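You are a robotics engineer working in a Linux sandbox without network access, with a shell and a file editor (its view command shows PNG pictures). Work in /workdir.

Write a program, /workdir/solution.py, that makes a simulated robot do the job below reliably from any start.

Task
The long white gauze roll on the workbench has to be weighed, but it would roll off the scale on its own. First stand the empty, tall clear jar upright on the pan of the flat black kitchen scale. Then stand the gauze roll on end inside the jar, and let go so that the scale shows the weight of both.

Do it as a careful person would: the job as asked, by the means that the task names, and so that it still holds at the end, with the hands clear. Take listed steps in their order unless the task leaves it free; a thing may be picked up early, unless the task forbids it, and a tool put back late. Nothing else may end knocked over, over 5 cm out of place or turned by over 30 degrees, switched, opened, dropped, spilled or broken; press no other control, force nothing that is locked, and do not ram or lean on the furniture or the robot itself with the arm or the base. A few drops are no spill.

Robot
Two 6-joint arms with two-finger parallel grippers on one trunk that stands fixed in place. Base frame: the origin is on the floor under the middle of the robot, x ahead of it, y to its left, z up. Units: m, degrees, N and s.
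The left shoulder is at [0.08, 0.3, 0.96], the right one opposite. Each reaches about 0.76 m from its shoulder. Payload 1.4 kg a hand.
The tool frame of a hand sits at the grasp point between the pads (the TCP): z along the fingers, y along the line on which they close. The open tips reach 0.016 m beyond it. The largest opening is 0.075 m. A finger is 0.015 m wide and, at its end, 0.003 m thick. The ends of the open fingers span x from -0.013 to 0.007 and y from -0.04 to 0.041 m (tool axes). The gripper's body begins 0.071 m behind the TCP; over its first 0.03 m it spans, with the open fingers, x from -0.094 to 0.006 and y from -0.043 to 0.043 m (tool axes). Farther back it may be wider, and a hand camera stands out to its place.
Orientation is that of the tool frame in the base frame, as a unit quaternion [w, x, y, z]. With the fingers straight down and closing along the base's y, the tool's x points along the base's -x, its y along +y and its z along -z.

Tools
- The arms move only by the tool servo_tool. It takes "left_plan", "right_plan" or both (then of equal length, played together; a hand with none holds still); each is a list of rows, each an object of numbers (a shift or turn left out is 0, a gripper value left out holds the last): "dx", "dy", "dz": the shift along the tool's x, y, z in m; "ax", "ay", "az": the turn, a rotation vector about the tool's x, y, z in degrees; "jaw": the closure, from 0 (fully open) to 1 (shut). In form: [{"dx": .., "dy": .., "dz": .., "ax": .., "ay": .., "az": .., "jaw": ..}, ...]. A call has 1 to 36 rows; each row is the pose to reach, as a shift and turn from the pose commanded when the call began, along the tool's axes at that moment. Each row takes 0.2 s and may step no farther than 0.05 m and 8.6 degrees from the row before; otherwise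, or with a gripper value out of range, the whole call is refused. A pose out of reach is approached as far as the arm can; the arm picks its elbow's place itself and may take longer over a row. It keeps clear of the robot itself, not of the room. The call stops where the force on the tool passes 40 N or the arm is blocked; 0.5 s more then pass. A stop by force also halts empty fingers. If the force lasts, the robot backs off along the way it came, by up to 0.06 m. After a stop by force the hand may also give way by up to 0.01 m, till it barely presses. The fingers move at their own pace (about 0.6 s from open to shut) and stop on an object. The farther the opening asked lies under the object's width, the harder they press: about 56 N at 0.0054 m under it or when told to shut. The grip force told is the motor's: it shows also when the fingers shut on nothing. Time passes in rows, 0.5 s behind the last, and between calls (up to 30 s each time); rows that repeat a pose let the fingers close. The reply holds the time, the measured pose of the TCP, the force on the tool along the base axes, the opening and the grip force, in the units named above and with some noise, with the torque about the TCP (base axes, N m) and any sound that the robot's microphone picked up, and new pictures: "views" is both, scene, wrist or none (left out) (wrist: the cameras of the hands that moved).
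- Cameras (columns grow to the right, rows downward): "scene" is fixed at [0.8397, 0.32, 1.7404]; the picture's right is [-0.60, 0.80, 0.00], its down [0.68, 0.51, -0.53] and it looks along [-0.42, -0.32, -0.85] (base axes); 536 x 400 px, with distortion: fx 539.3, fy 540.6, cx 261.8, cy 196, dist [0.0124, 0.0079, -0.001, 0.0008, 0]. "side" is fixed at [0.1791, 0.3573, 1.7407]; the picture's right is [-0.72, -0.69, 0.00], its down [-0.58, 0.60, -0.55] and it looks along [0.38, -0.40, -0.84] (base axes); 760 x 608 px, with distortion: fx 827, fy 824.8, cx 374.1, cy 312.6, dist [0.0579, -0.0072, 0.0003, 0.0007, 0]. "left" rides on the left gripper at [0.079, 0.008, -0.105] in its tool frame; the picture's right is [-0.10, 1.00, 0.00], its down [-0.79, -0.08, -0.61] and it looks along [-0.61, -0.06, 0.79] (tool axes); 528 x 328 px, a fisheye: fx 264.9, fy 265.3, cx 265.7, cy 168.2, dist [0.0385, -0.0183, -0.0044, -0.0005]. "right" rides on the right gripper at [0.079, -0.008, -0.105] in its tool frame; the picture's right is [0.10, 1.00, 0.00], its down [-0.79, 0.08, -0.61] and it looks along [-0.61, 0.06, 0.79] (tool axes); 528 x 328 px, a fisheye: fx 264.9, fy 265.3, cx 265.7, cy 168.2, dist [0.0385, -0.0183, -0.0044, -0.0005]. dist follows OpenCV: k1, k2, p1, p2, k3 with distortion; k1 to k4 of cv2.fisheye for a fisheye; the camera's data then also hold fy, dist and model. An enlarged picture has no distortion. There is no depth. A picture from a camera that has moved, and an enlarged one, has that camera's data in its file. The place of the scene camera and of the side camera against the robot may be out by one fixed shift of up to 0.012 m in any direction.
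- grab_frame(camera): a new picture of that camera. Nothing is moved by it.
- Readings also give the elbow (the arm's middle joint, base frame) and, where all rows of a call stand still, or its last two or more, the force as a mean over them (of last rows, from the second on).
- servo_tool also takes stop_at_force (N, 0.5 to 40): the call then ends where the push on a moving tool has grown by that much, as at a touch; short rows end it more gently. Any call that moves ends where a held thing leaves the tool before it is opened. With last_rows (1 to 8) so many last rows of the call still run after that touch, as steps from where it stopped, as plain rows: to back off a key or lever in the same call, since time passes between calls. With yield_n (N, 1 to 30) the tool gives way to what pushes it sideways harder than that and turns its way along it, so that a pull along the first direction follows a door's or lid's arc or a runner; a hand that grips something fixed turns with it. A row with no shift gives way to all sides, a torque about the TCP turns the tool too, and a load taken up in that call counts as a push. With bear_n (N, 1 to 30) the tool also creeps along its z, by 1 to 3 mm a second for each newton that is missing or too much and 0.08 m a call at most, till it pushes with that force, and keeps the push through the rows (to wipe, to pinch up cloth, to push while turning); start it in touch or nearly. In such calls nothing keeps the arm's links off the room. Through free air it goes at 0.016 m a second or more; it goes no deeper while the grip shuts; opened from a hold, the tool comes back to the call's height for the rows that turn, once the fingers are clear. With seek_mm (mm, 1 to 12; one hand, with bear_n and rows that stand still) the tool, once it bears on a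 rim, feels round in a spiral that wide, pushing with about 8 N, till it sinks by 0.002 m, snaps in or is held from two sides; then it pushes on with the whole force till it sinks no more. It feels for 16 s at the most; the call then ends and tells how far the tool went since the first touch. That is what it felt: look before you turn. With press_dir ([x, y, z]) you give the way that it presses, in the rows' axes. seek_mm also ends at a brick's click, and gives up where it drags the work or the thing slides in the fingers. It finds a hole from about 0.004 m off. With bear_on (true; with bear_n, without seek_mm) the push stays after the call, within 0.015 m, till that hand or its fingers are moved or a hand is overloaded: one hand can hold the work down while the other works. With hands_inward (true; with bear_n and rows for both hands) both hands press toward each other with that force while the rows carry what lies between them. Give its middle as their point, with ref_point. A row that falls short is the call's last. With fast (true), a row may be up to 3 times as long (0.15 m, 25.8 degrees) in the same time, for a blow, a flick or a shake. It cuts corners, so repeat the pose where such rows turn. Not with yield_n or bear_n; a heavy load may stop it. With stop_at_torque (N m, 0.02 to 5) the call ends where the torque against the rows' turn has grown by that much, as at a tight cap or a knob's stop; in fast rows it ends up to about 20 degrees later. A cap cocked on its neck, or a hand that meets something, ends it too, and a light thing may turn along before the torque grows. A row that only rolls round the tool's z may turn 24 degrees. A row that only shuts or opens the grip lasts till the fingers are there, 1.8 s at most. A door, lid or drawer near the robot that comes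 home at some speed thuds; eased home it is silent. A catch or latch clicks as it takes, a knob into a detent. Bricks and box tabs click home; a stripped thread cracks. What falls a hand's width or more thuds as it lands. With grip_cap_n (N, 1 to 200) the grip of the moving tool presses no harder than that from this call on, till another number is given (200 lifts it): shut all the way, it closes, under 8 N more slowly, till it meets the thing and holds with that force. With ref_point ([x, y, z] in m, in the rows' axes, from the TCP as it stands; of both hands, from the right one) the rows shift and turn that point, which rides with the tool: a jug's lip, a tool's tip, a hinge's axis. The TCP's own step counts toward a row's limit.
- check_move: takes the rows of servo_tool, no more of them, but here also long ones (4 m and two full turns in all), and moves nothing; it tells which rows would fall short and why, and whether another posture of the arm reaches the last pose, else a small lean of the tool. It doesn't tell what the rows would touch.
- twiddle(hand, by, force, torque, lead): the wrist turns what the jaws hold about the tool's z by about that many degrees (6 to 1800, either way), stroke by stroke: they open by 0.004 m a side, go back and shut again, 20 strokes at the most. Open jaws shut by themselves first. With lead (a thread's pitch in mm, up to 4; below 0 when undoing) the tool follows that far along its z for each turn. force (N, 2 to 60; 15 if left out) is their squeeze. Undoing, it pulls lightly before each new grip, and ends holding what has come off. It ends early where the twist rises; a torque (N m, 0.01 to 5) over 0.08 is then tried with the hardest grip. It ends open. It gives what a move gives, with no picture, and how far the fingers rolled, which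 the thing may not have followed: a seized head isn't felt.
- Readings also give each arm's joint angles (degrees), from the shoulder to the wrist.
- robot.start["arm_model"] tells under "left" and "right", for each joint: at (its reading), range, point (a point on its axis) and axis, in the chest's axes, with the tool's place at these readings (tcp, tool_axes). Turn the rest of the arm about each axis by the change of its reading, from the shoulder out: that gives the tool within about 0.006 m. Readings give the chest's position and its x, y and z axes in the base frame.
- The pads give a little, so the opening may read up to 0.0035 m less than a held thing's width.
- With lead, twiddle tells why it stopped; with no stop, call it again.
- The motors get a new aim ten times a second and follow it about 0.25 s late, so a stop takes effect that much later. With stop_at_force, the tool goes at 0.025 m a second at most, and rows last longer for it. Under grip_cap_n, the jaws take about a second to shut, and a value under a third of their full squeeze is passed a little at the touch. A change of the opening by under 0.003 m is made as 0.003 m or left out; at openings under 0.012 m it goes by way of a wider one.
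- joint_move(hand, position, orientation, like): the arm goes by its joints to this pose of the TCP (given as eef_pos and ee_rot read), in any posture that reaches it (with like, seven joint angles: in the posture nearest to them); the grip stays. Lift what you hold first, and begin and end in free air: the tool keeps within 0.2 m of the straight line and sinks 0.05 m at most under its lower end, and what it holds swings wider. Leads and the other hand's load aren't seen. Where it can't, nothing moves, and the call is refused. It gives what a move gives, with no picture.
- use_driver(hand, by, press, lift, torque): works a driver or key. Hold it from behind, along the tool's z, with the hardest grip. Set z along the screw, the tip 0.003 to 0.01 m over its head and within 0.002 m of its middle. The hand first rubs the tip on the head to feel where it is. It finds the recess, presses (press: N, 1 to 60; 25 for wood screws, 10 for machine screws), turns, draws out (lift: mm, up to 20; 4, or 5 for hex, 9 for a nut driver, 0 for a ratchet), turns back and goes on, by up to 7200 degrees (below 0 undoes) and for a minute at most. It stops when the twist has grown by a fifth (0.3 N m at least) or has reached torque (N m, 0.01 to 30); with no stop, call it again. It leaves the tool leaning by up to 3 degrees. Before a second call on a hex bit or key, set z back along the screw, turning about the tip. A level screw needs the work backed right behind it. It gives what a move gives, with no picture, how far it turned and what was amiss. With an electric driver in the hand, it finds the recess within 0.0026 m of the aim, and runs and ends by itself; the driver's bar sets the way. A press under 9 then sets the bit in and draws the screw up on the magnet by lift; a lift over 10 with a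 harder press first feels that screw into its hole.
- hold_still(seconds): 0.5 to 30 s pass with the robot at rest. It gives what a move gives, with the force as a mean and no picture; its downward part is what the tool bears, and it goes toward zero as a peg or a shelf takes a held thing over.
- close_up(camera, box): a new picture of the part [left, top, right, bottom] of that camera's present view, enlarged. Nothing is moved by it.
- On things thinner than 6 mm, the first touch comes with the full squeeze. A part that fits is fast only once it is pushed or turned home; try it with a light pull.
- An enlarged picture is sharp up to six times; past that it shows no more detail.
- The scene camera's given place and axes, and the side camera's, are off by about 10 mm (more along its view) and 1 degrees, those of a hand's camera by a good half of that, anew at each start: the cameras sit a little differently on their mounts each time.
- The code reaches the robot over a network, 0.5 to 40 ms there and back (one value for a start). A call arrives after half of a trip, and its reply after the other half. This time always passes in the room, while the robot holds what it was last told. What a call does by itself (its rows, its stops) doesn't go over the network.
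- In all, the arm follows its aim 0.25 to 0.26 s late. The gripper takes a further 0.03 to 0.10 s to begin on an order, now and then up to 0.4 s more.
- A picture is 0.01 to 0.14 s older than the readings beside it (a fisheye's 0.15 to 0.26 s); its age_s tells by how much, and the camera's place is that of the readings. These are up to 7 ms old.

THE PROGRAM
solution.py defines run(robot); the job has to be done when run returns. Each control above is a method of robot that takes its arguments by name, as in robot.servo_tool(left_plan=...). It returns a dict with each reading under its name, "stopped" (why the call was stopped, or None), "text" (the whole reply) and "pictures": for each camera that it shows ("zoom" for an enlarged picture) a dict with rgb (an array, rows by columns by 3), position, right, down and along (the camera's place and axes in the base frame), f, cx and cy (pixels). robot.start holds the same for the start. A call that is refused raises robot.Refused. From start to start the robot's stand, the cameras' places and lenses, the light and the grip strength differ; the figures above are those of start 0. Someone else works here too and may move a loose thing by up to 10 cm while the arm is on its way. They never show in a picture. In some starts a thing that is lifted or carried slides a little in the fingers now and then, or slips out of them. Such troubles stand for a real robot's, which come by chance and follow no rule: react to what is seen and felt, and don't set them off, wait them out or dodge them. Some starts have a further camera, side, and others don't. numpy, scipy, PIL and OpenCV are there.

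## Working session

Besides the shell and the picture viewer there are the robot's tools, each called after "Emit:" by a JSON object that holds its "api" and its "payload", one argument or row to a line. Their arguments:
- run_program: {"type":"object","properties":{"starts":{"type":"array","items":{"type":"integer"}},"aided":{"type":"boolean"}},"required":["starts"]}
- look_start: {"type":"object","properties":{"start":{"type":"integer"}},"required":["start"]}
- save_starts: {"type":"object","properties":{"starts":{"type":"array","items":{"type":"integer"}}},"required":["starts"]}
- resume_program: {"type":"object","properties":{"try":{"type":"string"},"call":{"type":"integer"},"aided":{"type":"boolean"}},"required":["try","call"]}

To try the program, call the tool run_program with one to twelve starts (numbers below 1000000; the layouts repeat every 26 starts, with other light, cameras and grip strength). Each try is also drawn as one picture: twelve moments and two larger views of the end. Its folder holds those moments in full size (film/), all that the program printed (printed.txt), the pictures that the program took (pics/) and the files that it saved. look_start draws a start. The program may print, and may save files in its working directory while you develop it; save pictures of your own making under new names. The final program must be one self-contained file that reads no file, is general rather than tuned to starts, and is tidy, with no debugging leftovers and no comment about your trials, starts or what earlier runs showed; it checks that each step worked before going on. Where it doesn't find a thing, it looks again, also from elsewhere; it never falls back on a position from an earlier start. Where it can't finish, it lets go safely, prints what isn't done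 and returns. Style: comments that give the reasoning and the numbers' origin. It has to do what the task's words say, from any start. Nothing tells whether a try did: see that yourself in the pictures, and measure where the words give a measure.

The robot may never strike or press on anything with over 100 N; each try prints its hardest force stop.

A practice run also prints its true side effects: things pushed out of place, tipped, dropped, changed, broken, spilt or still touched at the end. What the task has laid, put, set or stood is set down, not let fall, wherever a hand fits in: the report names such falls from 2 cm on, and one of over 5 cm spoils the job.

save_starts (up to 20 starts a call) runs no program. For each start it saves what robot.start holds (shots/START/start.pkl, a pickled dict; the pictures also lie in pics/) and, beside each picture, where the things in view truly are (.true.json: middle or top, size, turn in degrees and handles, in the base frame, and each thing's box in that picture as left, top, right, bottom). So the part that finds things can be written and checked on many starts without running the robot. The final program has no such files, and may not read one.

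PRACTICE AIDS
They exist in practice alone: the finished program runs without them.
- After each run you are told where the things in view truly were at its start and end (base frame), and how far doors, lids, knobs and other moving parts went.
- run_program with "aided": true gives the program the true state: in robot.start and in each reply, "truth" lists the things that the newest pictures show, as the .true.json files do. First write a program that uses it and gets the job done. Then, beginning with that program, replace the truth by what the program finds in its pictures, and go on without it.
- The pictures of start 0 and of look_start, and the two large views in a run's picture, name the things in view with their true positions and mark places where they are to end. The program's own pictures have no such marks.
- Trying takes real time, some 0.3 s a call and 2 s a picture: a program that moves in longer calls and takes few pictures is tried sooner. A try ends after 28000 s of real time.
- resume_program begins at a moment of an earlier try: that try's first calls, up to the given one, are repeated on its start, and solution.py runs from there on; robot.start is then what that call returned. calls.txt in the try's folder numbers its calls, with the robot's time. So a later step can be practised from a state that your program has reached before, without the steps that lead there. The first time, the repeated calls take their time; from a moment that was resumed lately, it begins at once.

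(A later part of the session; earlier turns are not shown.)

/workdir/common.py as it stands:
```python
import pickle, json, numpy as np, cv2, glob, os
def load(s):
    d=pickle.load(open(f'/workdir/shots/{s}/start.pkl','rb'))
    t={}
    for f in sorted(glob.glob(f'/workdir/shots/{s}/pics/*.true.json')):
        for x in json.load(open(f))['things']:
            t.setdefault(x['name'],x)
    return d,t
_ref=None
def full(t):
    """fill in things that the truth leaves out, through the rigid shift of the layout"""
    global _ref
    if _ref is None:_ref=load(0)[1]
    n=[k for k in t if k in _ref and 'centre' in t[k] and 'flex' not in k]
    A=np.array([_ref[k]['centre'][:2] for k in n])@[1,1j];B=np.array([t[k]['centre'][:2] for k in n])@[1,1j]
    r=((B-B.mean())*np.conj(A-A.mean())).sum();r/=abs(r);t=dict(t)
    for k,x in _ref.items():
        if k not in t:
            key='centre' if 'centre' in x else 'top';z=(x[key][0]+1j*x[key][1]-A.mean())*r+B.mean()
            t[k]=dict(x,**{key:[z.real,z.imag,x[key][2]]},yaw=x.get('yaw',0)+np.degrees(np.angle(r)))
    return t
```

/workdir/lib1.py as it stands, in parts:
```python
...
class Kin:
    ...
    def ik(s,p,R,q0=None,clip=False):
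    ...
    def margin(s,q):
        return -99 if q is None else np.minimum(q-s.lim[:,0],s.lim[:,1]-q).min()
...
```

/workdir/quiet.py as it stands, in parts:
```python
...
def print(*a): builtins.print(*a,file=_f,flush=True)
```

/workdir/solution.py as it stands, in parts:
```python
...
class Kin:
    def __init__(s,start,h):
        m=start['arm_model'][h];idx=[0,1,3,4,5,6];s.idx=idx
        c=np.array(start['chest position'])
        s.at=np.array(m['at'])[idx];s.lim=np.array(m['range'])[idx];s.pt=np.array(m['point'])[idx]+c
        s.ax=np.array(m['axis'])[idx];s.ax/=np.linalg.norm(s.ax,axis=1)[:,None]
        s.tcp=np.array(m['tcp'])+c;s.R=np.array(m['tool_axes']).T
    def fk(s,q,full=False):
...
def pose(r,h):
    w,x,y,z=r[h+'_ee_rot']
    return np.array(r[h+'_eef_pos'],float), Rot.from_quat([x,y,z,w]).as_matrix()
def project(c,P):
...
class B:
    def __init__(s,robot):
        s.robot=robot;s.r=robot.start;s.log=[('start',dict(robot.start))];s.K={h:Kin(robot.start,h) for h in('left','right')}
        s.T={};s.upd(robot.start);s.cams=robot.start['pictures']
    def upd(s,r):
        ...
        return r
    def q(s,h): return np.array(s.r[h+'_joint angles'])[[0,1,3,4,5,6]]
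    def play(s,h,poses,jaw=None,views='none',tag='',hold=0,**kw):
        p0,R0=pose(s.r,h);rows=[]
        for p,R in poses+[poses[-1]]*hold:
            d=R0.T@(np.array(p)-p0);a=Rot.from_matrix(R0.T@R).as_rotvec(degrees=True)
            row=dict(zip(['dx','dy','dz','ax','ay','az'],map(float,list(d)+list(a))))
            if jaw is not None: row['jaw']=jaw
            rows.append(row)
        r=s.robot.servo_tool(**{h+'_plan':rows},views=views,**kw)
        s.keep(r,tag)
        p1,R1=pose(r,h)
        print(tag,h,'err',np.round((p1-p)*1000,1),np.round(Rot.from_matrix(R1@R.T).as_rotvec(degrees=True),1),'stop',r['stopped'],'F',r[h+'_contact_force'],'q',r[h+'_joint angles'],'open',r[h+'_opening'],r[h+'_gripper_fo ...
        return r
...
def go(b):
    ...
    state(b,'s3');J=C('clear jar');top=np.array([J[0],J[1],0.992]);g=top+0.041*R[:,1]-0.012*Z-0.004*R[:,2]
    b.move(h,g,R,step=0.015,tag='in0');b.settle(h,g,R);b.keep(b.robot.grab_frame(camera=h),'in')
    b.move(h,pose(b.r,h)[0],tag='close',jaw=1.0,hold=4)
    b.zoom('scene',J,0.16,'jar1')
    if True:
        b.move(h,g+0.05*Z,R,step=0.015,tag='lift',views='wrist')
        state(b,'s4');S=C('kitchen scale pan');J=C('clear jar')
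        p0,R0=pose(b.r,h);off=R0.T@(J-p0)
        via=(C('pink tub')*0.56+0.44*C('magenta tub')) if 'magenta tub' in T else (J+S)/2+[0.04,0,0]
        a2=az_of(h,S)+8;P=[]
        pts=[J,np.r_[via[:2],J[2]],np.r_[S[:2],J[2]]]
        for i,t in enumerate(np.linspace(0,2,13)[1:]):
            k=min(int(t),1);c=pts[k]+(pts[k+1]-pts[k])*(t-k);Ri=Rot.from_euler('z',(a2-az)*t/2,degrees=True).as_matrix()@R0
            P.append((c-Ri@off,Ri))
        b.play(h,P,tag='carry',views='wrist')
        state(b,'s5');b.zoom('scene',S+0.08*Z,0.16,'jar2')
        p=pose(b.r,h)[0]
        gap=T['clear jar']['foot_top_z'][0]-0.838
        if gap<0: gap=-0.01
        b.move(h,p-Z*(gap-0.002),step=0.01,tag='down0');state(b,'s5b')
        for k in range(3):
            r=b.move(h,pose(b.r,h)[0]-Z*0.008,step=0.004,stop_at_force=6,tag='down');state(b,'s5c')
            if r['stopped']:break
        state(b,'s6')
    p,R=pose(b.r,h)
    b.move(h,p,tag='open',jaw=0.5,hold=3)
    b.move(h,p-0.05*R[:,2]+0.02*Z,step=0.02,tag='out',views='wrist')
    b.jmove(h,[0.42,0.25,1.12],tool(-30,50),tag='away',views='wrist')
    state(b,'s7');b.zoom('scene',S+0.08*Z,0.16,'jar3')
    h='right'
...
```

```bash
cd /workdir && grep -H "lean" runs/007_*/out.txt; grep -h -E "^(rin|rclose|rlift|rup|rover|\[)" runs/007_start{4,9}/out.txt | cut -c1-260; python3 - <<'E'
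import sys;sys.path.insert(0,'/workdir')
from common import *
from lib1 import *
Z=np.array([0,0,1.])
for s in range(0,26):
    d,t=load(s);t=full(t);K=Kin(d,'right');G=np.array(t['gauze roll']['centre']);y=np.radians(t['gauze roll']['yaw']);dd=np.array([np.cos(y),np.sin(y),0]);dd*=np.sign(dd[1])
    g=G-0.085*dd+0.007*Z;out=np.cross(dd,Z);o=[]
    for lean in range(0,31,5):
        z=-Z*np.cos(np.radians(lean))+out*np.sin(np.radians(lean));R=np.column_stack([dd,np.cross(z,dd),z]);o.append(int(K.margin(K.ik(g,R))))
    print(s,g.round(3),o)
E
```

```text
runs/007_start1/out.txt:lean 6
runs/007_start1/out.txt:lean 6
runs/007_start13/out.txt:lean 0
runs/007_start13/out.txt:lean 0
runs/007_start19/out.txt:lean 0
runs/007_start19/out.txt:lean 0
runs/007_start2/out.txt:lean 0
runs/007_start2/out.txt:lean 0
runs/007_start4/out.txt:lean 0
runs/007_start4/out.txt:lean 0
runs/007_start9/out.txt:lean 6
runs/007_start9/out.txt:lean 6
rin right err [0.8 1.1 3.9] [-0.1 -0.2 -0.1] stop None F [-2.3, 0.4, 1.4] q [-11.9, 53.5, 0.0, 58.6, 67.5, 90.0, 69.2] open 0.0529 0.1 t 27.6 []
rclose right err [-0.9  0.3 -0.7] [-0.   0.2 -0.2] stop None F [-5.5, 0.9, 0.1] q [-11.8, 53.6, 0.0, 58.7, 67.7, 90.1, 69.4] open 0.0254 58.4 t 29.3 []
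rlift right err [  2.3   2.9 -11.9] [0.2 0.7 0.1] stop None F [0.5, 0.5, -1.5] q [-12.5, 48.2, 0.0, 58.8, 73.7, 90.0, 68.4] open 0.0252 58.1 t 30.4 []
[16, 19, 23, 27, 31, 36, 41, 47, 52, 58, 64, 71, 74, 68, 63, 57, 52, 47, 41, 36]
rup right err [-1.2 -4.5  0.4] [ 0.3  1.  -0.3] stop None F [3.2, 1.1, 3.4] q [7.4, -14.4, 0.0, 138.0, -32.7, 89.5, 0.3] open 0.0252 58.0 t 35.1 []
rover right err [-1.2  0.9 -1.3] [-0.2  0.1 -0.2] stop None F [-9.6, -5.8, -7.8] q [27.7, 26.7, 0.0, 56.7, 6.8, 91.4, -0.1] open 0.0252 58.2 t 38.4 []
rin right err [-0.6  1.1  2.1] [ 0.1  0.6 -0.2] stop None F [10.9, -2.5, 4.2] q [-6.0, 65.8, 0.0, 35.9, 73.4, 87.4, 65.3] open 0.053 0.2 t 28.2 []
rclose right err [ 0.5  0.4 -0.3] [ 0.2 -0.3  0.1] stop None F [5.2, -1.1, 1.4] q [-6.0, 65.6, 0.0, 36.4, 72.9, 87.2, 65.3] open 0.025 57.5 t 29.9 []
rlift right err [ 1.3  5.9 -8.6] [0.2 0.6 0.2] stop None F [11.5, 0.2, 0.7] q [-6.4, 58.9, 0.0, 38.6, 77.7, 87.2, 64.5] open 0.025 57.4 t 31.0 []
[12, 16, 20, 24, 29, 35, 40, 46, 52, 58, 64, 70, 77, 77, 71, 66, 60, 55, 49, 44]
rup right err [-2.  -3.8  1.6] [ 0.   0.3 -0.3] stop None F [4.3, -0.9, -3.2] q [12.4, -5.7, 0.0, 130.4, -34.5, 89.7, 0.1] open 0.025 56.9 t 35.6 []
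rover right err [-1.5 -1.2  2.9] [ 0.  -0.  -0.1] stop None F [1.0, -0.2, 0.9] q [28.4, 22.8, 0.0, 61.6, 5.6, 90.6, 0.0] open 0.025 57.1 t 38.6 []
0 [ 0.572 -0.248  0.84 ] [-99, 18, 30, 40, 42, 42, 42]
1 [ 0.583 -0.281  0.84 ] [-99, 11, 25, 36, 46, 48, 48]
2 [ 0.537 -0.236  0.84 ] [17, 27, 37, 44, 44, 44, 44]
3 [ 0.534 -0.29   0.84 ] [19, 29, 38, 42, 42, 42, 42]
4 [ 0.525 -0.357  0.84 ] [19, 29, 38, 46, 50, 50, 50]
5 [ 0.53  -0.314  0.84 ] [19, 28, 37, 46, 51, 51, 50]
6 [ 0.527 -0.361  0.84 ] [19, 28, 37, 46, 49, 49, 49]
7 [ 0.556 -0.229  0.84 ] [10, 22, 33, 42, 43, 43, 43]
8 [ 0.562 -0.324  0.84 ] [7, 20, 31, 40, 49, 49, 49]
9 [ 0.578 -0.307  0.84 ] [-99, 12, 25, 36, 45, 53, 53]
10 [ 0.532 -0.343  0.84 ] [18, 28, 36, 45, 50, 50, 50]
11 [ 0.534 -0.245  0.84 ] [18, 28, 37, 45, 45, 45, 45]
12 [ 0.564 -0.296  0.84 ] [6, 20, 31, 40, 48, 48, 48]
13 [ 0.55  -0.212  0.84 ] [12, 24, 34, 42, 42, 42, 42]
14 [ 0.555 -0.33   0.84 ] [11, 22, 32, 42, 49, 49, 49]
15 [ 0.491 -0.325  0.84 ] [28, 36, 44, 46, 46, 46, 46]
16 [ 0.549 -0.235  0.84 ] [13, 24, 34, 44, 44, 44, 44]
17 [ 0.524 -0.302  0.84 ] [21, 31, 39, 45, 45, 45, 45]
18 [ 0.553 -0.247  0.84 ] [11, 23, 33, 43, 45, 45, 45]
19 [ 0.502 -0.357  0.84 ] [25, 33, 41, 49, 52, 52, 52]
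20 [ 0.538 -0.311  0.84 ] [18, 28, 37, 45, 45, 45, 45]
21 [ 0.515 -0.288  0.84 ] [24, 33, 41, 42, 42, 42, 42]
22 [ 0.546 -0.256  0.84 ] [15, 26, 35, 43, 43, 43, 43]
23 [ 0.515 -0.293  0.84 ] [24, 32, 41, 44, 44, 44, 44]
24 [ 0.536 -0.253  0.84 ] [19, 29, 36, 37, 37, 37, 36]
25 [ 0.52  -0.277  0.84 ] [23, 32, 40, 43, 43, 43, 43]
```

```bash
cd /workdir && cat > src/p1_see.py <<'E'
"""Weigh the gauze roll: stand the clear jar on the scale's pan, then stand the roll in the jar."""
from collections import namedtuple

import cv2
import numpy as np
from scipy.spatial.transform import Rotation, Slerp

UP = np.array([0.0, 0.0, 1.0])

BENCH = 0.82
JAR_HEIGHT, JAR_RADIUS, JAR_NECK, JAR_FOOT, JAR_FLOOR = 0.172, 0.052, 0.0435, 0.048, 0.004
JAR_PROFILE = ((JAR_NECK, 0.0), (JAR_NECK, 0.0205), (JAR_RADIUS, 0.038), (JAR_RADIUS, 0.166), (JAR_FOOT, JAR_HEIGHT))
ROLL_LENGTH, ROLL_RADIUS = 0.235, 0.013
SCALE_HALF, SCALE_CORNER, SCALE_TOP = (0.085, 0.11), 0.02, BENCH + 0.018
PAN_SHIFT, PAN_HALF = 0.019, 0.07
Tub = namedtuple("Tub", "radius top hue")
TUBS = {"pink tub": Tub(0.0485, BENCH + 0.105, (1.0, -0.5, -0.5)),
        "magenta tub": Tub(0.07, BENCH + 0.155, (0.5, -1.0, 0.5))}

Sighting = namedtuple("Sighting", "score place axis")


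def unit(v):
    return v / np.linalg.norm(v, axis=-1, keepdims=True)


def heading(angle):
    return np.stack([np.cos(angle), np.sin(angle), np.zeros_like(angle)], -1)


def leaning(slopes):
    return unit(np.concatenate([slopes, np.ones_like(slopes[..., :1])], -1))


def turn_by(vector):
    return Rotation.from_rotvec(vector).as_matrix()


def turn_between(a, b):
    hinge = np.cross(a, b)
    return turn_by(hinge * np.arctan2(np.linalg.norm(hinge), a @ b) / (np.linalg.norm(hinge) + 1e-12))


def degrees_between(a, b):
    return np.degrees(np.arccos(np.clip(a @ b, -1, 1)))


def apart(a, b):
    return np.linalg.norm((a - b)[..., :2], axis=-1)


def at_height(place, z):
    return np.array([place[0], place[1], z])


class View:
    DIRECTIONS = 24

    def __init__(self, picture):
        self.lens = picture
        self.height, self.width = picture["rgb"].shape[:2]
        self.eye = np.array(picture["position"], float)
        self.axes = Rotation.from_matrix([picture["right"], picture["down"], picture["along"]]).as_matrix()
        self.tones = np.log(cv2.GaussianBlur(picture["rgb"].astype(np.float32), (0, 0), 0.9) + 12)
        self.fine_edges, self.edge_maps = None, {}

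    def correct(self, turn, offset, pivot):
        self.eye = pivot + offset + turn @ (self.eye - pivot)
        self.axes = self.axes @ turn.T

    def pixel(self, points):
        lens = self.lens
        x, y, z = np.moveaxis(((points - self.eye) @ self.axes.T).astype(np.float32), -1, 0)
        z = np.maximum(z, 1e-3)
        k = [float(c) for c in lens.get("dist", ())]
        if lens.get("model") == "fisheye":
            r = np.hypot(x, y) + 1e-9
            t = np.arctan2(r, z)
            s = t * t
            gain = t * (1 + s * (k[0] + s * (k[1] + s * (k[2] + s * k[3])))) / r
            x, y = x * gain, y * gain
        else:
            x, y = x / z, y / z
            if k:
                s = np.minimum(x * x + y * y, 1.0)
                gain = 1 + s * (k[0] + s * (k[1] + s * k[4]))
                x, y = (x * gain + 2 * k[2] * x * y + k[3] * (s + 2 * x * x),
                        y * gain + 2 * k[3] * x * y + k[2] * (s + 2 * y * y))
        return x * lens["f"] + lens["cx"], y * lens.get("fy", lens["f"]) + lens["cy"]

    def shows(self, u, v):
        return (u >= 1) & (u < self.width - 2) & (v >= 1) & (v < self.height - 2)

    def pixels_for(self, length, place):
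        return length * self.lens["f"] / np.linalg.norm(place - self.eye)

    def blur_for(self, length, place):
        return int(2 ** np.clip(np.round(np.log2(self.pixels_for(length, place))), 0, 4))

    def tone(self, points):
        u, v = self.pixel(points)
        seen = self.shows(u, v)
        return self.tones[((v + 0.5) * seen).astype(int), ((u + 0.5) * seen).astype(int)], seen

    def edge_map(self, blur):
        if self.fine_edges is None:
            gx, gy = cv2.Scharr(self.tones, -1, 1, 0) / 32, cv2.Scharr(self.tones, -1, 0, 1) / 32
            xx, yy, xy = (cv2.GaussianBlur(a.sum(2), (0, 0), 0.6) for a in (gx * gx, gy * gy, gx * gy))
            grain = 6 * float(np.percentile(xx + yy, 30)) + 2e-5
            strength = np.hypot(xx - yy, 2 * xy) / (xx + yy + grain)
            twice = np.arctan2(2 * xy, xx - yy)
            self.fine_edges = [strength * np.exp(4 * (np.cos(twice - 2 * np.pi * k / self.DIRECTIONS) - 1))
                               for k in range(self.DIRECTIONS)]
        if blur not in self.edge_maps:
            shrink = max(1, blur // 2)
            layers = []
            for layer in self.fine_edges:
                small = cv2.resize(layer, None, fx=1 / shrink, fy=1 / shrink, interpolation=cv2.INTER_AREA)
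                layers.append(cv2.GaussianBlur(small, (0, 0), blur / shrink)
                              - cv2.GaussianBlur(small, (0, 0), (2 * blur + 3) / shrink))
            self.edge_maps[blur] = np.pad(np.stack(layers), ((0, 0), (0, 2), (0, 2))), shrink
        return self.edge_maps[blur]

    def edge(self, points, tangents, blur):
        layers, shrink = self.edge_map(blur)
        u, v = self.pixel(points)
        u2, v2 = self.pixel(points + 0.002 * tangents)
        seen = self.shows(u, v)
        k = np.rint((np.arctan2(v2 - v, u2 - u) / np.pi + 0.5) * self.DIRECTIONS).astype(int) % self.DIRECTIONS
        u, v = (np.maximum((c + 0.5) / shrink - 0.5, 0) * seen for c in (u, v))
        j, i = u.astype(int), v.astype(int)
        a, b = u - j, v - i
        rows, columns = layers.shape[1:]
        n, e = (k * rows + i) * columns + j, layers.ravel()
        return (e[n] * (1 - a) + e[n + 1] * a) * (1 - b) + (e[n + columns] * (1 - a) + e[n + columns + 1] * a) * b, seen


def share(values, seen):
    return (values * seen).sum(-1) / (0.5 * seen.sum(-1) + 0.5 * seen.shape[-1])


def ramp(values, low, high):
    return np.clip((values - low) / (high - low), 0, 1)


def grid(*spans):
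    ticks = [np.arange(span[0], span[1] + 1e-9, span[2]) if np.ndim(span) else [span] for span in spans]
    return np.stack(np.meshgrid(*ticks, indexing="ij"), -1).reshape(-1, len(spans))


def square(middle, reach, step):
    return [(c - reach, c + reach, step) for c in middle[:2]]


def scatter(widths, count):
    return np.random.default_rng(0).standard_normal((count, len(widths))) * widths


def climb(score, start, widths, rounds=5, tries=128):
    rng = np.random.default_rng(0)
    mean = best = start
    spread = np.diag(np.square(widths))
    for _ in range(rounds):
        guesses = mean + rng.standard_normal((tries, len(mean))) @ np.linalg.cholesky(spread).T
        guesses[0] = best
        scores = score(guesses)
        elite = guesses[np.argsort(-scores)[:tries // 8]]
        best, mean = elite[0], elite.mean(0)
        spread = 0.7 * np.cov(elite.T, bias=True) + 0.3 * spread
    return scores.max(), best


def search(score, guesses, widths, blurs, count=5):
    scores = np.concatenate([score(guesses[i:i + 3000], blurs[0]) for i in range(0, len(guesses), 3000)])
    widths, fits = np.array(widths), []
    for _ in range(count):
        x = guesses[scores.argmax()]
        scores[(np.abs(guesses - x) <= 3 * widths).all(1)] = -np.inf
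        for stage, blur in enumerate(blurs):
            value, x = climb(lambda xs: score(xs, blur), x, widths / 2 ** stage)
        fits.append((value, x))
    value, x = max(fits, key=lambda fit: fit[0])
    return climb(lambda xs: score(xs, blurs[-1]), x, widths / 2 ** len(blurs), rounds=8)


def jar_outline(top, axis, eye):
    above = ((eye - top) * axis).sum(-1, keepdims=True)
    level = eye - top - above * axis
    away = np.linalg.norm(level, axis=-1, keepdims=True)
    frame = np.stack([level / away, np.cross(axis, level / away), axis], 1)
    wall = [(r0 + (r1 - r0) * t, -d0 - (d1 - d0) * t, (r0 - r1) / (d1 - d0))
            for (r0, d0), (r1, d1), count in zip(JAR_PROFILE, JAR_PROFILE[1:], (6, 6, 12))
            for t in (np.arange(count) + 0.5) / count]
    radius, height, slope = np.array(wall).T
    grazing = (radius + slope * (above - height)) / away
    flank = np.arccos(np.clip(grazing, -1, 1))
    one = np.ones_like(away)
    rings = np.r_[np.linspace(0, 2 * np.pi, 48, endpoint=False), np.linspace(-1.2, 1.2, 12)] * one
    angle = np.hstack([rings, flank, -flank])
    r = np.r_[[JAR_NECK] * 48, [JAR_FOOT] * 12, radius, radius]
    h = np.r_[[0] * 48, [-JAR_HEIGHT] * 12, height, height]
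    k = np.r_[[0] * 60, slope, slope]
    ring = np.arange(len(r)) < 60
    c, s = np.cos(angle), np.sin(angle)
    points = np.stack([r * c, r * s, h * one], -1)
    tangents = np.stack([np.where(ring, -s, k * c), np.where(ring, c, k * s), ~ring * one], -1)
    drawn = np.hstack([np.isfinite(rings), np.abs(grazing) < 1, np.abs(grazing) < 1])
    body = grid(0.0, (-0.04, 0.04, 0.02), (-0.16, -0.04, 0.03))
    return top[:, None] + points @ frame, tangents @ frame, drawn, top[:, None] + body @ frame


def jar_score(view, top, axis, blur):
    points, tangents, drawn, body = jar_outline(top, axis, view.eye)
    edges, seen = view.edge(points, tangents, blur)
    edges, seen = (a.reshape(len(top), -1, 12) for a in (edges, seen & drawn))
    parts = (edges * seen).sum(-1) / np.maximum(seen.sum(-1), 1)
    outline = share(np.sqrt(np.maximum(parts, 0) + 0.005), seen.mean(-1)) ** 2
    tone, seen = view.tone(body)
    red, green, blue = np.moveaxis(tone, -1, 0)
    count = np.maximum(seen.sum(1), 1)
    level = np.clip((green * seen).sum(1) / count, 4.25, 4.85)[:, None]
    muted = (ramp(np.abs(green - level), 0.6, 0.3) * ramp(np.abs(red - green - 0.25), 0.55, 0.28)
             * ramp(np.abs(blue - green + 0.05), 0.44, 0.22))
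    return outline * (muted * seen).sum(1) / count


def find_jar(view, around, reach, tubs, lean=0.0):
    def score(poses, blur):
        value = jar_score(view, poses[:, :3], leaning(poses[:, 3:]), blur)
        for name, place in tubs.items():
            value *= ramp(apart(poses[:, :3], place) - TUBS[name].radius - JAR_RADIUS, -0.05, -0.025)
        return value

    guesses = grid(*square(around, reach, 0.005), (BENCH + JAR_HEIGHT, SCALE_TOP + JAR_HEIGHT, SCALE_TOP - BENCH),
                   (-lean, lean, 0.12), (-lean, lean, 0.12))
    blurs = [view.blur_for(length, around) for length in (0.003, 0.0015, 0.0007)]
    value, x = search(score, guesses, [0.004, 0.004, 0.004, 0.03, 0.03], blurs, count=8)
    return Sighting(value, x[:3], leaning(x[3:]))


def scale_face():
    (a, b), r = SCALE_HALF, SCALE_CORNER
    lines = []
    for side in (1, -1):
        for t in np.linspace(-1, 1, 8):
            lines += [(side * a, t * (b - r), 0, 1), (t * (a - r), side * b, 1, 0)]
        lines += [(side * (a - 0.29 * r), end * (b - 0.29 * r), side * 0.7, -end * 0.7) for end in (1, -1)]
        lines += [(x, -0.0865 + side * 0.012, 1, 0) for x in (-0.02, 0.0, 0.02)]
        lines.append((side * 0.0305, -0.0865, 0, 1))
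    return np.hsplit(np.array(lines), 2)


SCALE_EDGES, SCALE_TANGENTS = scale_face()
SCALE_DARK = np.array([(x, y) for x in (-0.06, -0.025, 0.025, 0.06) for y in (-0.055, 0.01, 0.075)])
SCALE_LIGHT = np.array([(-0.025, -0.0865), (0.025, -0.0865), (-0.018, -0.081), (0.018, -0.092),
                        (-0.01, 0.091), (0.01, 0.091)])


def scale_frame(axis):
    return np.stack([np.cross(axis, UP), axis], -2)


def scale_score(view, middle, axis, blur):
    frame, middle = scale_frame(axis), middle[:, None]
    edges = share(*view.edge(middle + SCALE_EDGES @ frame, SCALE_TANGENTS @ frame, blur))
    dark, dark_seen = view.tone(middle + SCALE_DARK @ frame)
    light, light_seen = view.tone(middle + SCALE_LIGHT @ frame)
    level = np.median(dark[..., 1], axis=1)[:, None]
    grey = share(ramp(np.ptp(dark, axis=-1), 0.38, 0.13), dark_seen)
    even = share(ramp(np.abs(dark[..., 1] - level), 0.38, 0.13), dark_seen)
    marks = share(ramp(light[..., 1] - level, 0, 0.6), light_seen)
    return (edges + 0.08 * marks) * np.minimum(1, 0.4 + grey * even)


def find_scale(view, around, reach):
    guesses = grid(*square(around, reach, 0.012), SCALE_TOP, (0, 6.2, 0.105))
    blurs = [view.blur_for(length, around) for length in (0.007, 0.003, 0.0015)]
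    value, x = search(lambda xs, blur: scale_score(view, xs[:, :3], heading(xs[:, 3]), blur),
                      guesses, [0.008, 0.008, 1e-5, 0.06], blurs)
    return Sighting(value, x[:3], heading(x[3]))


RING = heading(np.linspace(0, 2 * np.pi, 32, endpoint=False))


def find_tub(view, around, reach, tub):
    def score(tops, blur):
        edges = share(*view.edge(tops[:, None] + tub.radius * RING, np.cross(UP, RING), blur))
        tone, seen = view.tone(tops[:, None] + (tub.radius - 0.004) * RING)
        return edges * (ramp(tone @ tub.hue, 0.2, 0.5) * seen).sum(1) / np.maximum(seen.sum(1), 8)

    blurs = [view.blur_for(length, around) for length in (0.004, 0.0015)]
    value, x = search(score, grid(*square(around, reach, 0.005), tub.top), [0.004, 0.004, 1e-5], blurs, count=3)
    return Sighting(value, x, UP)


def roll_score(view, middle, axis, blur):
    middle, axis = middle[:, None], axis[:, None]
    across = unit(np.cross(axis, view.eye - middle))
    front = np.cross(across, axis)
    line = middle + np.linspace(-0.47, 0.47, 12)[:, None] * ROLL_LENGTH * axis
    points = [line + ROLL_RADIUS * across, line - ROLL_RADIUS * across]
    tangents = [np.broadcast_to(axis, line.shape)] * 2
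    arc = np.linspace(-0.8, 0.8, 4)[:, None]
    for outward in (axis, -axis):
        end = middle + ROLL_LENGTH / 2 * outward
        bulge = -front * np.sign(((view.eye - end) * outward).sum(-1, keepdims=True))
        points.append(end + ROLL_RADIUS * (np.sin(arc) * across + np.cos(arc) * bulge))
        tangents.append(np.cos(arc) * across - np.sin(arc) * bulge)
    edges = share(*view.edge(np.concatenate(points, 1), np.concatenate(tangents, 1), blur))
    inside, seen = view.tone(line)
    beside = np.maximum(*(view.tone(line + side * ROLL_RADIUS * across)[0][..., 2] for side in (2, -2)))
    white = ramp(np.ptp(inside, axis=-1), 0.48, 0.18) * (0.5 + 0.5 * ramp(inside[..., 2] - beside, 0, 0.25))
    return edges * (0.3 + 0.7 * (white * seen).sum(1) / np.maximum(seen.sum(1), 1))


def find_lying_roll(view, around, reach, loose):
    def axis(poses):
        return unit(heading(poses[..., 3]) + poses[..., 4:] * UP)

    def score(poses, blur):
        unlikely = ((poses[:, 2] - BENCH - ROLL_RADIUS) / 0.03) ** 2 + (poses[:, 4] / 0.15) ** 2
        return roll_score(view, poses[:, :3], axis(poses), blur) - 0.01 * unlikely

    guesses = grid(*square(around, reach, 0.01), BENCH + ROLL_RADIUS, (0, 3.13, 0.07), 0.0)
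    blurs = [view.blur_for(length, around) for length in (0.005, 0.002, 0.001)]
    free = 1.0 if loose else 1e-3
    value, x = search(score, guesses, [0.008, 0.008, 0.008 * free, 0.04, 0.04 * free], blurs, count=6)
    return Sighting(value, x[:3], axis(x))


def find_upright_roll(views, foot, axis, widths):
    def pose(changes):
        direction = leaning(axis[:2] / axis[2] + changes[..., 3:])
        return foot + ROLL_LENGTH / 2 * axis + changes[..., :3], direction

    def score(changes, length):
        fit = sum(roll_score(view, *pose(changes), view.blur_for(length, foot)) for view in views)
        return fit - 0.003 * ((changes / widths) ** 2).sum(1)

    value, x = search(score, scatter(widths, 15000), np.array(widths) / 3, (0.005, 0.0025, 0.0012))
    middle, direction = pose(x)
    return Sighting(value, middle - ROLL_LENGTH / 2 * direction, direction)


def finger_outline(opening):
    outer = [(0.006, y, z) for y, z in ((0.0023, 0.015), (0.0045, 0.0), (0.0073, -0.015), (0.0137, -0.03),
                                        (0.018, -0.04), (0.0219, -0.05))]
    inner = [(-0.0075, 0, 0.014), (-0.0237, 0, -0.008), (-0.0347, 0, -0.028)]
    tip = [(0.006, 0, 0.015), (0.006, 0.003, 0.015)]
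    points, tangents = [], []
    for side in (1, -1):
        for line, count in ((outer, 5), (inner, 10), (tip, 2)):
            corners = (np.array(line) + [0, opening / 2, 0]) * [1, side, 1]
            for a, b in zip(corners, corners[1:]):
                points += [a + (b - a) * t for t in (np.arange(count) + 0.5) / count]
                tangents += [unit(b - a)] * count
    return np.array(points), np.array(tangents)
E
cat > src/p2_arm.py <<'E'


class Setback(Exception):
    pass


class Camera:
    def __init__(self, robot, name):
        self.robot, self.name = robot, name
        self.turn, self.offset = np.eye(3), np.zeros(3)

    def pivot(self):
        return np.array(self.robot.start["pictures"][self.name]["position"], float)

    def view(self, picture):
        view = View(picture)
        view.correct(self.turn, self.offset, self.pivot())
        return view

    def look(self):
        return self.view(self.robot.grab_frame(camera=self.name)["pictures"][self.name])

    def close_up(self, view, place, half):
        u, v = view.pixel(place)
        if not view.shows(u, v):
            return view
        size = view.pixels_for(half, place)
        box = [max(0, u - size), max(0, v - size), min(view.width, u + size), min(view.height, v + size)]
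        return self.view(self.robot.close_up(camera=self.name, box=[int(b) for b in box])["pictures"]["zoom"])

    def register(self, view, points, tangents):
        pivot = self.pivot() + self.offset
        widths = np.array([0.04, 0.04, 0.04, 0.02, 0.02, 0.01])

        def score(changes, blur):
            turns = turn_by(changes[:, :3])
            moved = (points - pivot - changes[:, None, 3:]) @ turns + pivot
            return share(*view.edge(moved, tangents @ turns, blur)) - 0.002 * ((changes / widths) ** 2).sum(1)

        value, x = search(score, scatter(widths, 12000), 0.35 * widths, (8, 4, 2, 1), count=4)
        note("register", self.name, value, np.degrees(x[:3]), x[3:] * 1000)
        if value > 0.13:
            view.correct(turn_by(x[:3]), x[3:], pivot)
            self.turn, self.offset = turn_by(x[:3]) @ self.turn, self.offset + x[3:]
        return value > 0.13


def hand_axes(bearing, tilt):
    along = np.sin(np.radians(tilt)) * heading(bearing) - np.cos(np.radians(tilt)) * UP
    closing = heading(bearing + np.pi / 2)
    return np.column_stack([np.cross(closing, along), closing, along])


class Arm(Camera):
    JOINTS = [0, 1, 3, 4, 5, 6]

    def __init__(self, robot, side):
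        super().__init__(robot, side)
        model, chest = robot.start["arm_model"][side], np.array(robot.start["chest position"])
        self.home, self.limits, self.points, self.hinges = (
            np.array(model[key], float)[self.JOINTS] for key in ("at", "range", "point", "axis"))
        self.points, self.hinges = self.points + chest, unit(self.hinges)
        self.home_pose = np.array(model["tcp"]) + chest, np.array(model["tool_axes"]).T
        self.reading = robot.start
        self.held, self.least_opening = None, 0.0
        self.mount = np.zeros(3)
        self.find_mount()

    def read_pose(self):
        w, x, y, z = self.reading[self.name + "_ee_rot"]
        return np.array(self.reading[self.name + "_eef_pos"], float), Rotation.from_quat([x, y, z, w]).as_matrix()

    def pose(self):
        place, axes = self.read_pose()
        return place + self.offset, self.turn @ axes

    def pivot(self):
        return self.read_pose()[0]

    def opening(self):
        return self.reading[self.name + "_opening"]

    def joints(self):
        return np.array(self.reading[self.name + "_joint angles"], float)[self.JOINTS]

    def view(self, picture):
        view = super().view(picture)
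        view.eye += self.pose()[1] @ self.mount
        return view

    def find_mount(self):
        view = self.view(self.robot.start["pictures"][self.name])
        place, axes = self.pose()
        points, tangents = (part @ axes.T for part in finger_outline(self.opening()))
        widths = np.array([0.004, 0.004, 0.004, 0.01])

        def score(changes, blur):
            moved = place + points - (changes[:, :3] @ axes.T)[:, None] + changes[:, None, 3:] * np.cross(view.axes[2], points)
            return share(*view.edge(moved, tangents, blur)) - 0.002 * ((changes / widths) ** 2).sum(1)

        value, x = search(score, scatter(widths, 2000), widths / 3, (4, 2, 1), count=3)
        note("mount", self.name, value, x * 1000)
        if value > 0.2:
            self.mount = x[:3]

    def forward(self, angles):
        turn, shift, points, hinges = np.eye(3), np.zeros(3), [], []
        steps = turn_by(self.hinges * np.radians(angles - self.home)[:, None])
        for point, hinge, step in zip(self.points, self.hinges, steps):
            points.append(turn @ point + shift)
            hinges.append(turn @ hinge)
            shift, turn = shift + turn @ (point - step @ point), turn @ step
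        return turn @ self.home_pose[0] + shift + self.offset, self.turn @ turn @ self.home_pose[1], np.array(points), np.array(hinges)

    def solve(self, place, axes):
        angles = self.home.copy()
        for _ in range(40):
            here, turned, points, hinges = self.forward(angles)
            error = np.r_[place - here, 0.2 * self.turn.T @ Rotation.from_matrix(axes @ turned.T).as_rotvec()]
            if np.linalg.norm(error) < 3e-4:
                return angles
            jacobian = np.vstack([np.cross(hinges, here - self.offset - points).T, 0.2 * hinges.T])
            step = np.degrees(np.linalg.solve(jacobian.T @ jacobian + 1e-4 * np.eye(6), jacobian.T @ error))
            angles += step * min(1, 20 / np.abs(step).max())
        return None

    def slack(self, *poses):
        least = np.inf
        for pose in poses:
            angles = self.solve(*pose)
            if angles is None:
                return -np.inf
            least = min(least, (angles - self.limits[:, 0]).min(), (self.limits[:, 1] - angles).min())
        return least

    def bearing(self, place):
        x, y, _ = place - self.offset - self.points[0]
        return np.arctan2(y, x)

    def send(self, rows, **options):
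        self.reading = self.robot.servo_tool(**{self.name + "_plan": rows}, **options)
        if self.held and self.opening() < self.least_opening:
            thing, self.held = self.held, None
            raise Setback(f"the {thing} slipped out of the fingers")
        if self.reading["stopped"] and "stop_at_force" not in options:
            raise Setback(f"the {self.name} arm was stopped: {self.reading['stopped']}")
        return self.reading["stopped"]

    def follow(self, poses, step=0.04, jaw=None, **options):
        here, axes = self.pose()
        places = np.array([here] + [pose[0] for pose in poses])
        turns = Rotation.from_matrix([axes] + [pose[1] for pose in poses])
        lengths = np.maximum(np.linalg.norm(np.diff(places, axis=0), axis=1) / step,
                             (turns[:-1].inv() * turns[1:]).magnitude() / np.radians(7))
        marks = np.r_[0, np.cumsum(lengths + 1e-6)]
        ticks = np.linspace(0, marks[-1], int(np.ceil(marks[-1])) + 1)[1:]
        places = np.column_stack([np.interp(ticks, marks, column) for column in places.T])
        turns = Slerp(marks, turns)(ticks).as_matrix()
        numbers = np.hstack([(places - here) @ axes, Rotation.from_matrix(axes.T @ turns).as_rotvec(degrees=True)])
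        grip = {} if jaw is None else {"jaw": jaw}
        rows = [dict(zip(("dx", "dy", "dz", "ax", "ay", "az"), row), **grip) for row in numbers.tolist()]
        stopped = self.send(rows[:36], **options)
        if len(rows) > 36 and not stopped:
            return self.follow(list(zip(places, turns))[36:], step, jaw, **options)
        return stopped

    def miss(self, pose):
        here, axes = self.pose()
        return max(np.linalg.norm(pose[0] - here), 0.1 * Rotation.from_matrix(axes.T @ pose[1]).magnitude())

    def settle(self, pose, within=0.002):
        for _ in range(4):
            if self.miss(pose) > within:
                self.follow([pose], step=0.015)
        note("settle", self.name, (self.pose()[0] - pose[0]) * 1000, self.miss(pose) * 1000)
        if self.miss(pose) > within + 0.01:
            raise Setback(f"the {self.name} hand did not get where it was sent")

    def swing(self, pose, jaw=None):
        start, goal = self.joints(), self.solve(*pose)
        if goal is None:
            raise Setback(f"the {self.name} hand cannot reach")
        self.follow([self.forward(angles)[:2] for angles in np.linspace(start, goal, 9)[1:]], jaw=jaw)

    def shift(self, by, **options):
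        place, axes = self.pose()
        return self.follow([(place + by, axes)], **options)

    def grip(self, jaw):
        self.held = None
        self.send([{"jaw": jaw}] * 5)
        return self.opening()

    def vantage(self, target, away, height, tilt, aside=0.0):
        bearing = self.bearing(target) + aside
        for more in range(0, 40, 5):
            for back in (0.0, 0.03, 0.06, 0.1):
                pose = at_height(target - (away + back) * heading(bearing), height), hand_axes(bearing, tilt + more)
                if self.slack(pose) > 5:
                    return pose
        raise Setback(f"the {self.name} hand cannot get a view")
E
cat > src/p3_job.py <<'E'


WORK_MIDDLE, WORK_REACH = np.array([0.58, 0.0, BENCH]), 0.3
SURE = {"scale": 0.2, "pink tub": 0.12, "magenta tub": 0.08, "jar": 0.07, "roll": 0.2}
CARRY_HEIGHT = SCALE_TOP + 0.015
PINCH_DEPTH = 0.017
ROLL_GRIP = 0.085


def route(start, goal, tubs):
    path = np.linspace(start, goal, 13)
    for _ in range(200):
        pull = (path[:-2] + path[2:]) / 2 - path[1:-1]
        for name, place in tubs.items():
            away = (path[1:-1] - place) * [1, 1, 0]
            gap = np.linalg.norm(away, axis=1, keepdims=True) - TUBS[name].radius - JAR_RADIUS
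            pull += 0.6 * np.maximum(0.02 - gap, 0) * unit(away)
        path[1:-1] += 0.5 * pull
    touched = [TUBS[name].top for name, place in tubs.items()
               if apart(path[2:-2], place).min() < TUBS[name].radius + JAR_RADIUS - 0.006]
    if touched:
        return np.linspace(start, goal, 13) + (max(touched) + 0.02 - CARRY_HEIGHT) * UP
    return path


def pinch_pose(rim, axis, bearing, tilt, depth):
    axes = hand_axes(bearing, tilt)
    sin, cos = np.sin(np.radians(tilt)), np.cos(np.radians(tilt))
    height = 0.015 * cos + 0.006 * sin - depth
    front = 0.015 * sin + 0.0075 * cos
    back = 0.015 * sin - 0.006 * cos - depth * sin / cos
    place = (JAR_NECK - 0.002) * axes[:, 1] + height * UP - (front + back) / 2 * heading(bearing)
    lean = turn_between(UP, axis)
    return rim + lean @ place, lean @ axes


class Job:
    def __init__(self, robot):
        self.left, self.right = Arm(robot, "left"), Arm(robot, "right")
        self.fixed = [Camera(robot, name) for name in ("scene", "side") if name in robot.start["pictures"]]
        self.scale, self.tubs, self.jar = None, {}, None
        self.jar_expected = None
        self.depth = PINCH_DEPTH
        self.way_back = []

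    def landmarks(self):
        frame = scale_frame(self.scale.axis)
        points = [self.scale.place + SCALE_EDGES @ frame] + [place + TUBS[name].radius * RING for name, place in self.tubs.items()]
        return np.vstack(points), np.vstack([SCALE_TANGENTS @ frame] + [np.cross(UP, RING)] * len(self.tubs))

    def pan(self):
        return self.scale.place + PAN_SHIFT * self.scale.axis

    def note_landmarks(self, view):
        scale = find_scale(view, WORK_MIDDLE, WORK_REACH)
        if self.scale:
            same = find_scale(view, self.scale.place, 0.0)
            if same.axis @ self.scale.axis > 0.99 and same.score > 0.75 * scale.score:
                scale = scale._replace(place=self.scale.place, axis=self.scale.axis) if apart(same.place, self.scale.place) < 0.008 else same
        note("scale", scale.score, scale.place * 1000, scale.axis)
        if scale.score > SURE["scale"]:
            self.scale = scale
        for name, tub in TUBS.items():
            seen = find_tub(view, WORK_MIDDLE + [0.05, 0.1, 0], WORK_REACH, tub)
            note(name, seen.score, seen.place * 1000)
            if seen.score > SURE[name]:
                self.tubs[name] = seen.place
        return scale.score > SURE["scale"]

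    def survey(self):
        for camera in self.fixed:
            view = camera.look()
            if camera is not self.fixed[0] and self.scale:
                camera.register(view, *self.landmarks())
            if self.note_landmarks(view):
                return

    def left_view(self, pose):
        self.left.swing(pose, jaw=0.0)
        view = self.left.look()
        if not self.scale:
            self.note_landmarks(view)
        if self.scale:
            self.left.register(view, *self.landmarks())
        return view

    def jar_in(self, camera, view, around, reach):
        rough = find_jar(view, at_height(around, BENCH + JAR_HEIGHT), reach, self.tubs)
        close = camera.close_up(view, rough.place - 0.06 * UP, 0.12)
        jar = find_jar(close, rough.place, 0.025, self.tubs, lean=0.24)
        note("jar", camera.name, rough.score, rough.place * 1000, "|", jar.score, jar.place * 1000, np.degrees(jar.axis[:2]))
        show(close, jar)
        return jar if jar.score > SURE["jar"] else None

    def look_for_jar(self):
        around = self.jar_expected if self.jar_expected is not None else self.scale.place if self.scale else WORK_MIDDLE
        for away, height, aside in ((0.2, 1.12, -0.3), (0.28, 1.12, 0.0), (0.25, 1.1, -0.6), (0.25, 1.1, 0.4)):
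            view = self.left_view(self.left.vantage(around, away, height, 25, aside))
            self.jar = self.jar_in(self.left, view, around, 0.25)
            if self.jar and self.scale:
                self.jar_expected = self.jar.place
                return
        raise Setback("the jar is not to be seen" if self.scale else "the scale is not to be seen")

    def jar_on_pan(self):
        off = scale_frame(self.scale.axis) @ (self.jar.place - JAR_HEIGHT * self.jar.axis - self.pan())
        note("jar off pan", off * 1000, degrees_between(self.jar.axis, UP))
        return np.abs(off).max() < PAN_HALF - JAR_FOOT + 0.003 and degrees_between(self.jar.axis, UP) < 6

    def plan_pinch(self):
        arm, rim = self.left, self.jar.place
        axis = self.jar.axis if degrees_between(self.jar.axis, UP) > 4 else UP
        carried = CARRY_HEIGHT + JAR_HEIGHT
        path = route(at_height(rim, carried), at_height(self.pan(), carried), self.tubs)
        best = None
        for tilt in range(45, 76, 3):
            for aside in np.radians([8, 0, 16]):
                pick = pinch_pose(rim, axis, arm.bearing(rim) + aside, tilt, self.depth)
                carry = [pinch_pose(place, UP, arm.bearing(place) + aside, tilt, self.depth) for place in path]
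                slack = arm.slack(carry[-1], pick, carry[0], carry[6])
                if best is None or slack > best[0]:
                    best = slack, pick, carry, tilt
            if best[0] > 8:
                break
        note("plan", best[0], best[3])
        if best[0] < 0:
            raise Setback("the jar or the pan is out of reach")
        return best[1:3]

    def pick_jar(self):
        arm = self.left
        for _ in range(3):
            expected = self.jar.place
            view = self.left_view(arm.vantage(expected, 0.05, expected[2] + 0.06, 40))
            self.jar = self.jar_in(arm, view, expected, 0.12)
            if not self.jar:
                raise Setback("the jar is no longer where it was")
            self.jar_expected = self.jar.place
            if apart(self.jar.place, expected) < 0.025:
                break
        (place, axes), carry = self.plan_pinch()
        over = place + 0.03 * UP - 0.015 * axes[:, 2], axes
        arm.swing(over, jaw=0.4)
        arm.settle(over, within=0.005)
        arm.follow([(place, axes)], step=0.012)
        arm.settle((place, axes))
        peek("in")
        opening = arm.grip(1.0)
        note("pinch", opening * 1000)
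        if not 0.0025 < opening < 0.009:
            self.depth += 0.004 if opening < 0.009 else -0.005
            raise Setback("the pinch on the jar's rim is not sound")
        arm.held, arm.least_opening = "jar", 0.001
        return carry

    def carry_jar(self, carry):
        arm = self.left
        arm.follow(carry[:1], step=0.012)
        arm.settle(carry[0], within=0.003)
        peek("lifted")
        for first in range(1, len(carry), 3):
            self.jar_expected = carry[first][0]
            arm.follow(carry[first:first + 3], step=0.015)
            note("leg", (arm.pose()[0] - carry[first + 2][0]) * 1000)
            peek("leg")
        arm.settle(carry[-1], within=0.003)
        self.jar_expected = self.pan()

    def lower_jar(self, rest):
        arm = self.left
        for _ in range(4):
            gap = arm.pose()[0][2] - rest
            stopped = arm.shift(-(max(gap, 0) + 0.02) * UP, step=0.004, stop_at_force=6)
            note("lower", gap * 1000, (arm.pose()[0][2] - rest) * 1000, stopped)
            peek("lower")
            if stopped and arm.pose()[0][2] < rest + 0.006:
                return

    def leave_jar(self):
        arm = self.left
        arm.grip(0.5)
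        arm.shift(0.03 * UP - 0.04 * arm.pose()[1][:, 2], step=0.015)
        arm.shift(0.04 * UP - 0.03 * arm.pose()[1][:, 2])

    def move_jar(self):
        try:
            carry = self.pick_jar()
            self.carry_jar(carry)
            self.lower_jar(carry[-1][0][2] - (CARRY_HEIGHT - SCALE_TOP))
        finally:
            self.leave_jar()

    def look_for_roll(self):
        for camera in self.fixed:
            view = camera.look()
            if camera is not self.fixed[0]:
                camera.register(view, *self.landmarks())
            roll = find_lying_roll(view, WORK_MIDDLE + [0, -0.15, 0], WORK_REACH + 0.05, loose=False)
            note("roll", camera.name, roll.score, roll.place * 1000, roll.axis)
            if roll.score > SURE["roll"]:
                return roll
        for aside in (-0.15, -0.35, 0.0):
            around = WORK_MIDDLE + [0, aside, 0]
            self.right.swing(self.right.vantage(around, 0.18, 1.08, 20), jaw=0.0)
            roll = find_lying_roll(self.right.look(), around, 0.25, loose=True)
            note("roll", "right", roll.score, roll.place * 1000, roll.axis)
            if roll.score > SURE["roll"]:
                return roll
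        raise Setback("the roll is not to be seen")

    def roll_grip(self, roll, toward):
        axis = roll.axis * np.sign(roll.axis @ toward)
        place = roll.place - ROLL_GRIP * axis
        down = unit(axis[2] * axis - UP)
        out = np.cross(axis, down)
        out *= np.sign(out @ heading(self.right.bearing(place)))
        for lean in np.radians(range(0, 41, 3)):
            along = np.cos(lean) * down + np.sin(lean) * out
            axes = np.column_stack([axis, np.cross(along, axis), along])
            grip = place - (0.007 + 0.015 * np.sin(lean)) * along
            if self.right.slack((grip, axes), (grip + 0.05 * UP - 0.025 * out, axes)) > 6:
                return grip, axes
        return None

    def stand_up_path(self, place, axes):
        length = ROLL_GRIP + ROLL_LENGTH / 2
        tip = place + length * axes[:, 0]
        end = at_height(tip - 0.08 * axes[:, 0], tip[2])
        turn = Rotation.from_matrix(hand_axes(self.right.bearing(end), 90) @ axes.T).as_rotvec()
        steps = [(t, turn_by(t * turn) @ axes) for t in np.linspace(0, 1, 11)[1:]]
        return [(tip + t * (end - tip) - length * turned[:, 0], turned) for t, turned in steps]

    def choose_grip(self, roll):
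        options = []
        for toward in (roll.axis, -roll.axis):
            grip = self.roll_grip(roll, toward)
            if grip:
                slack = self.right.slack(*self.stand_up_path(grip[0] + 0.045 * UP, grip[1])[::3])
                room = apart(grip[0], self.jar.place)
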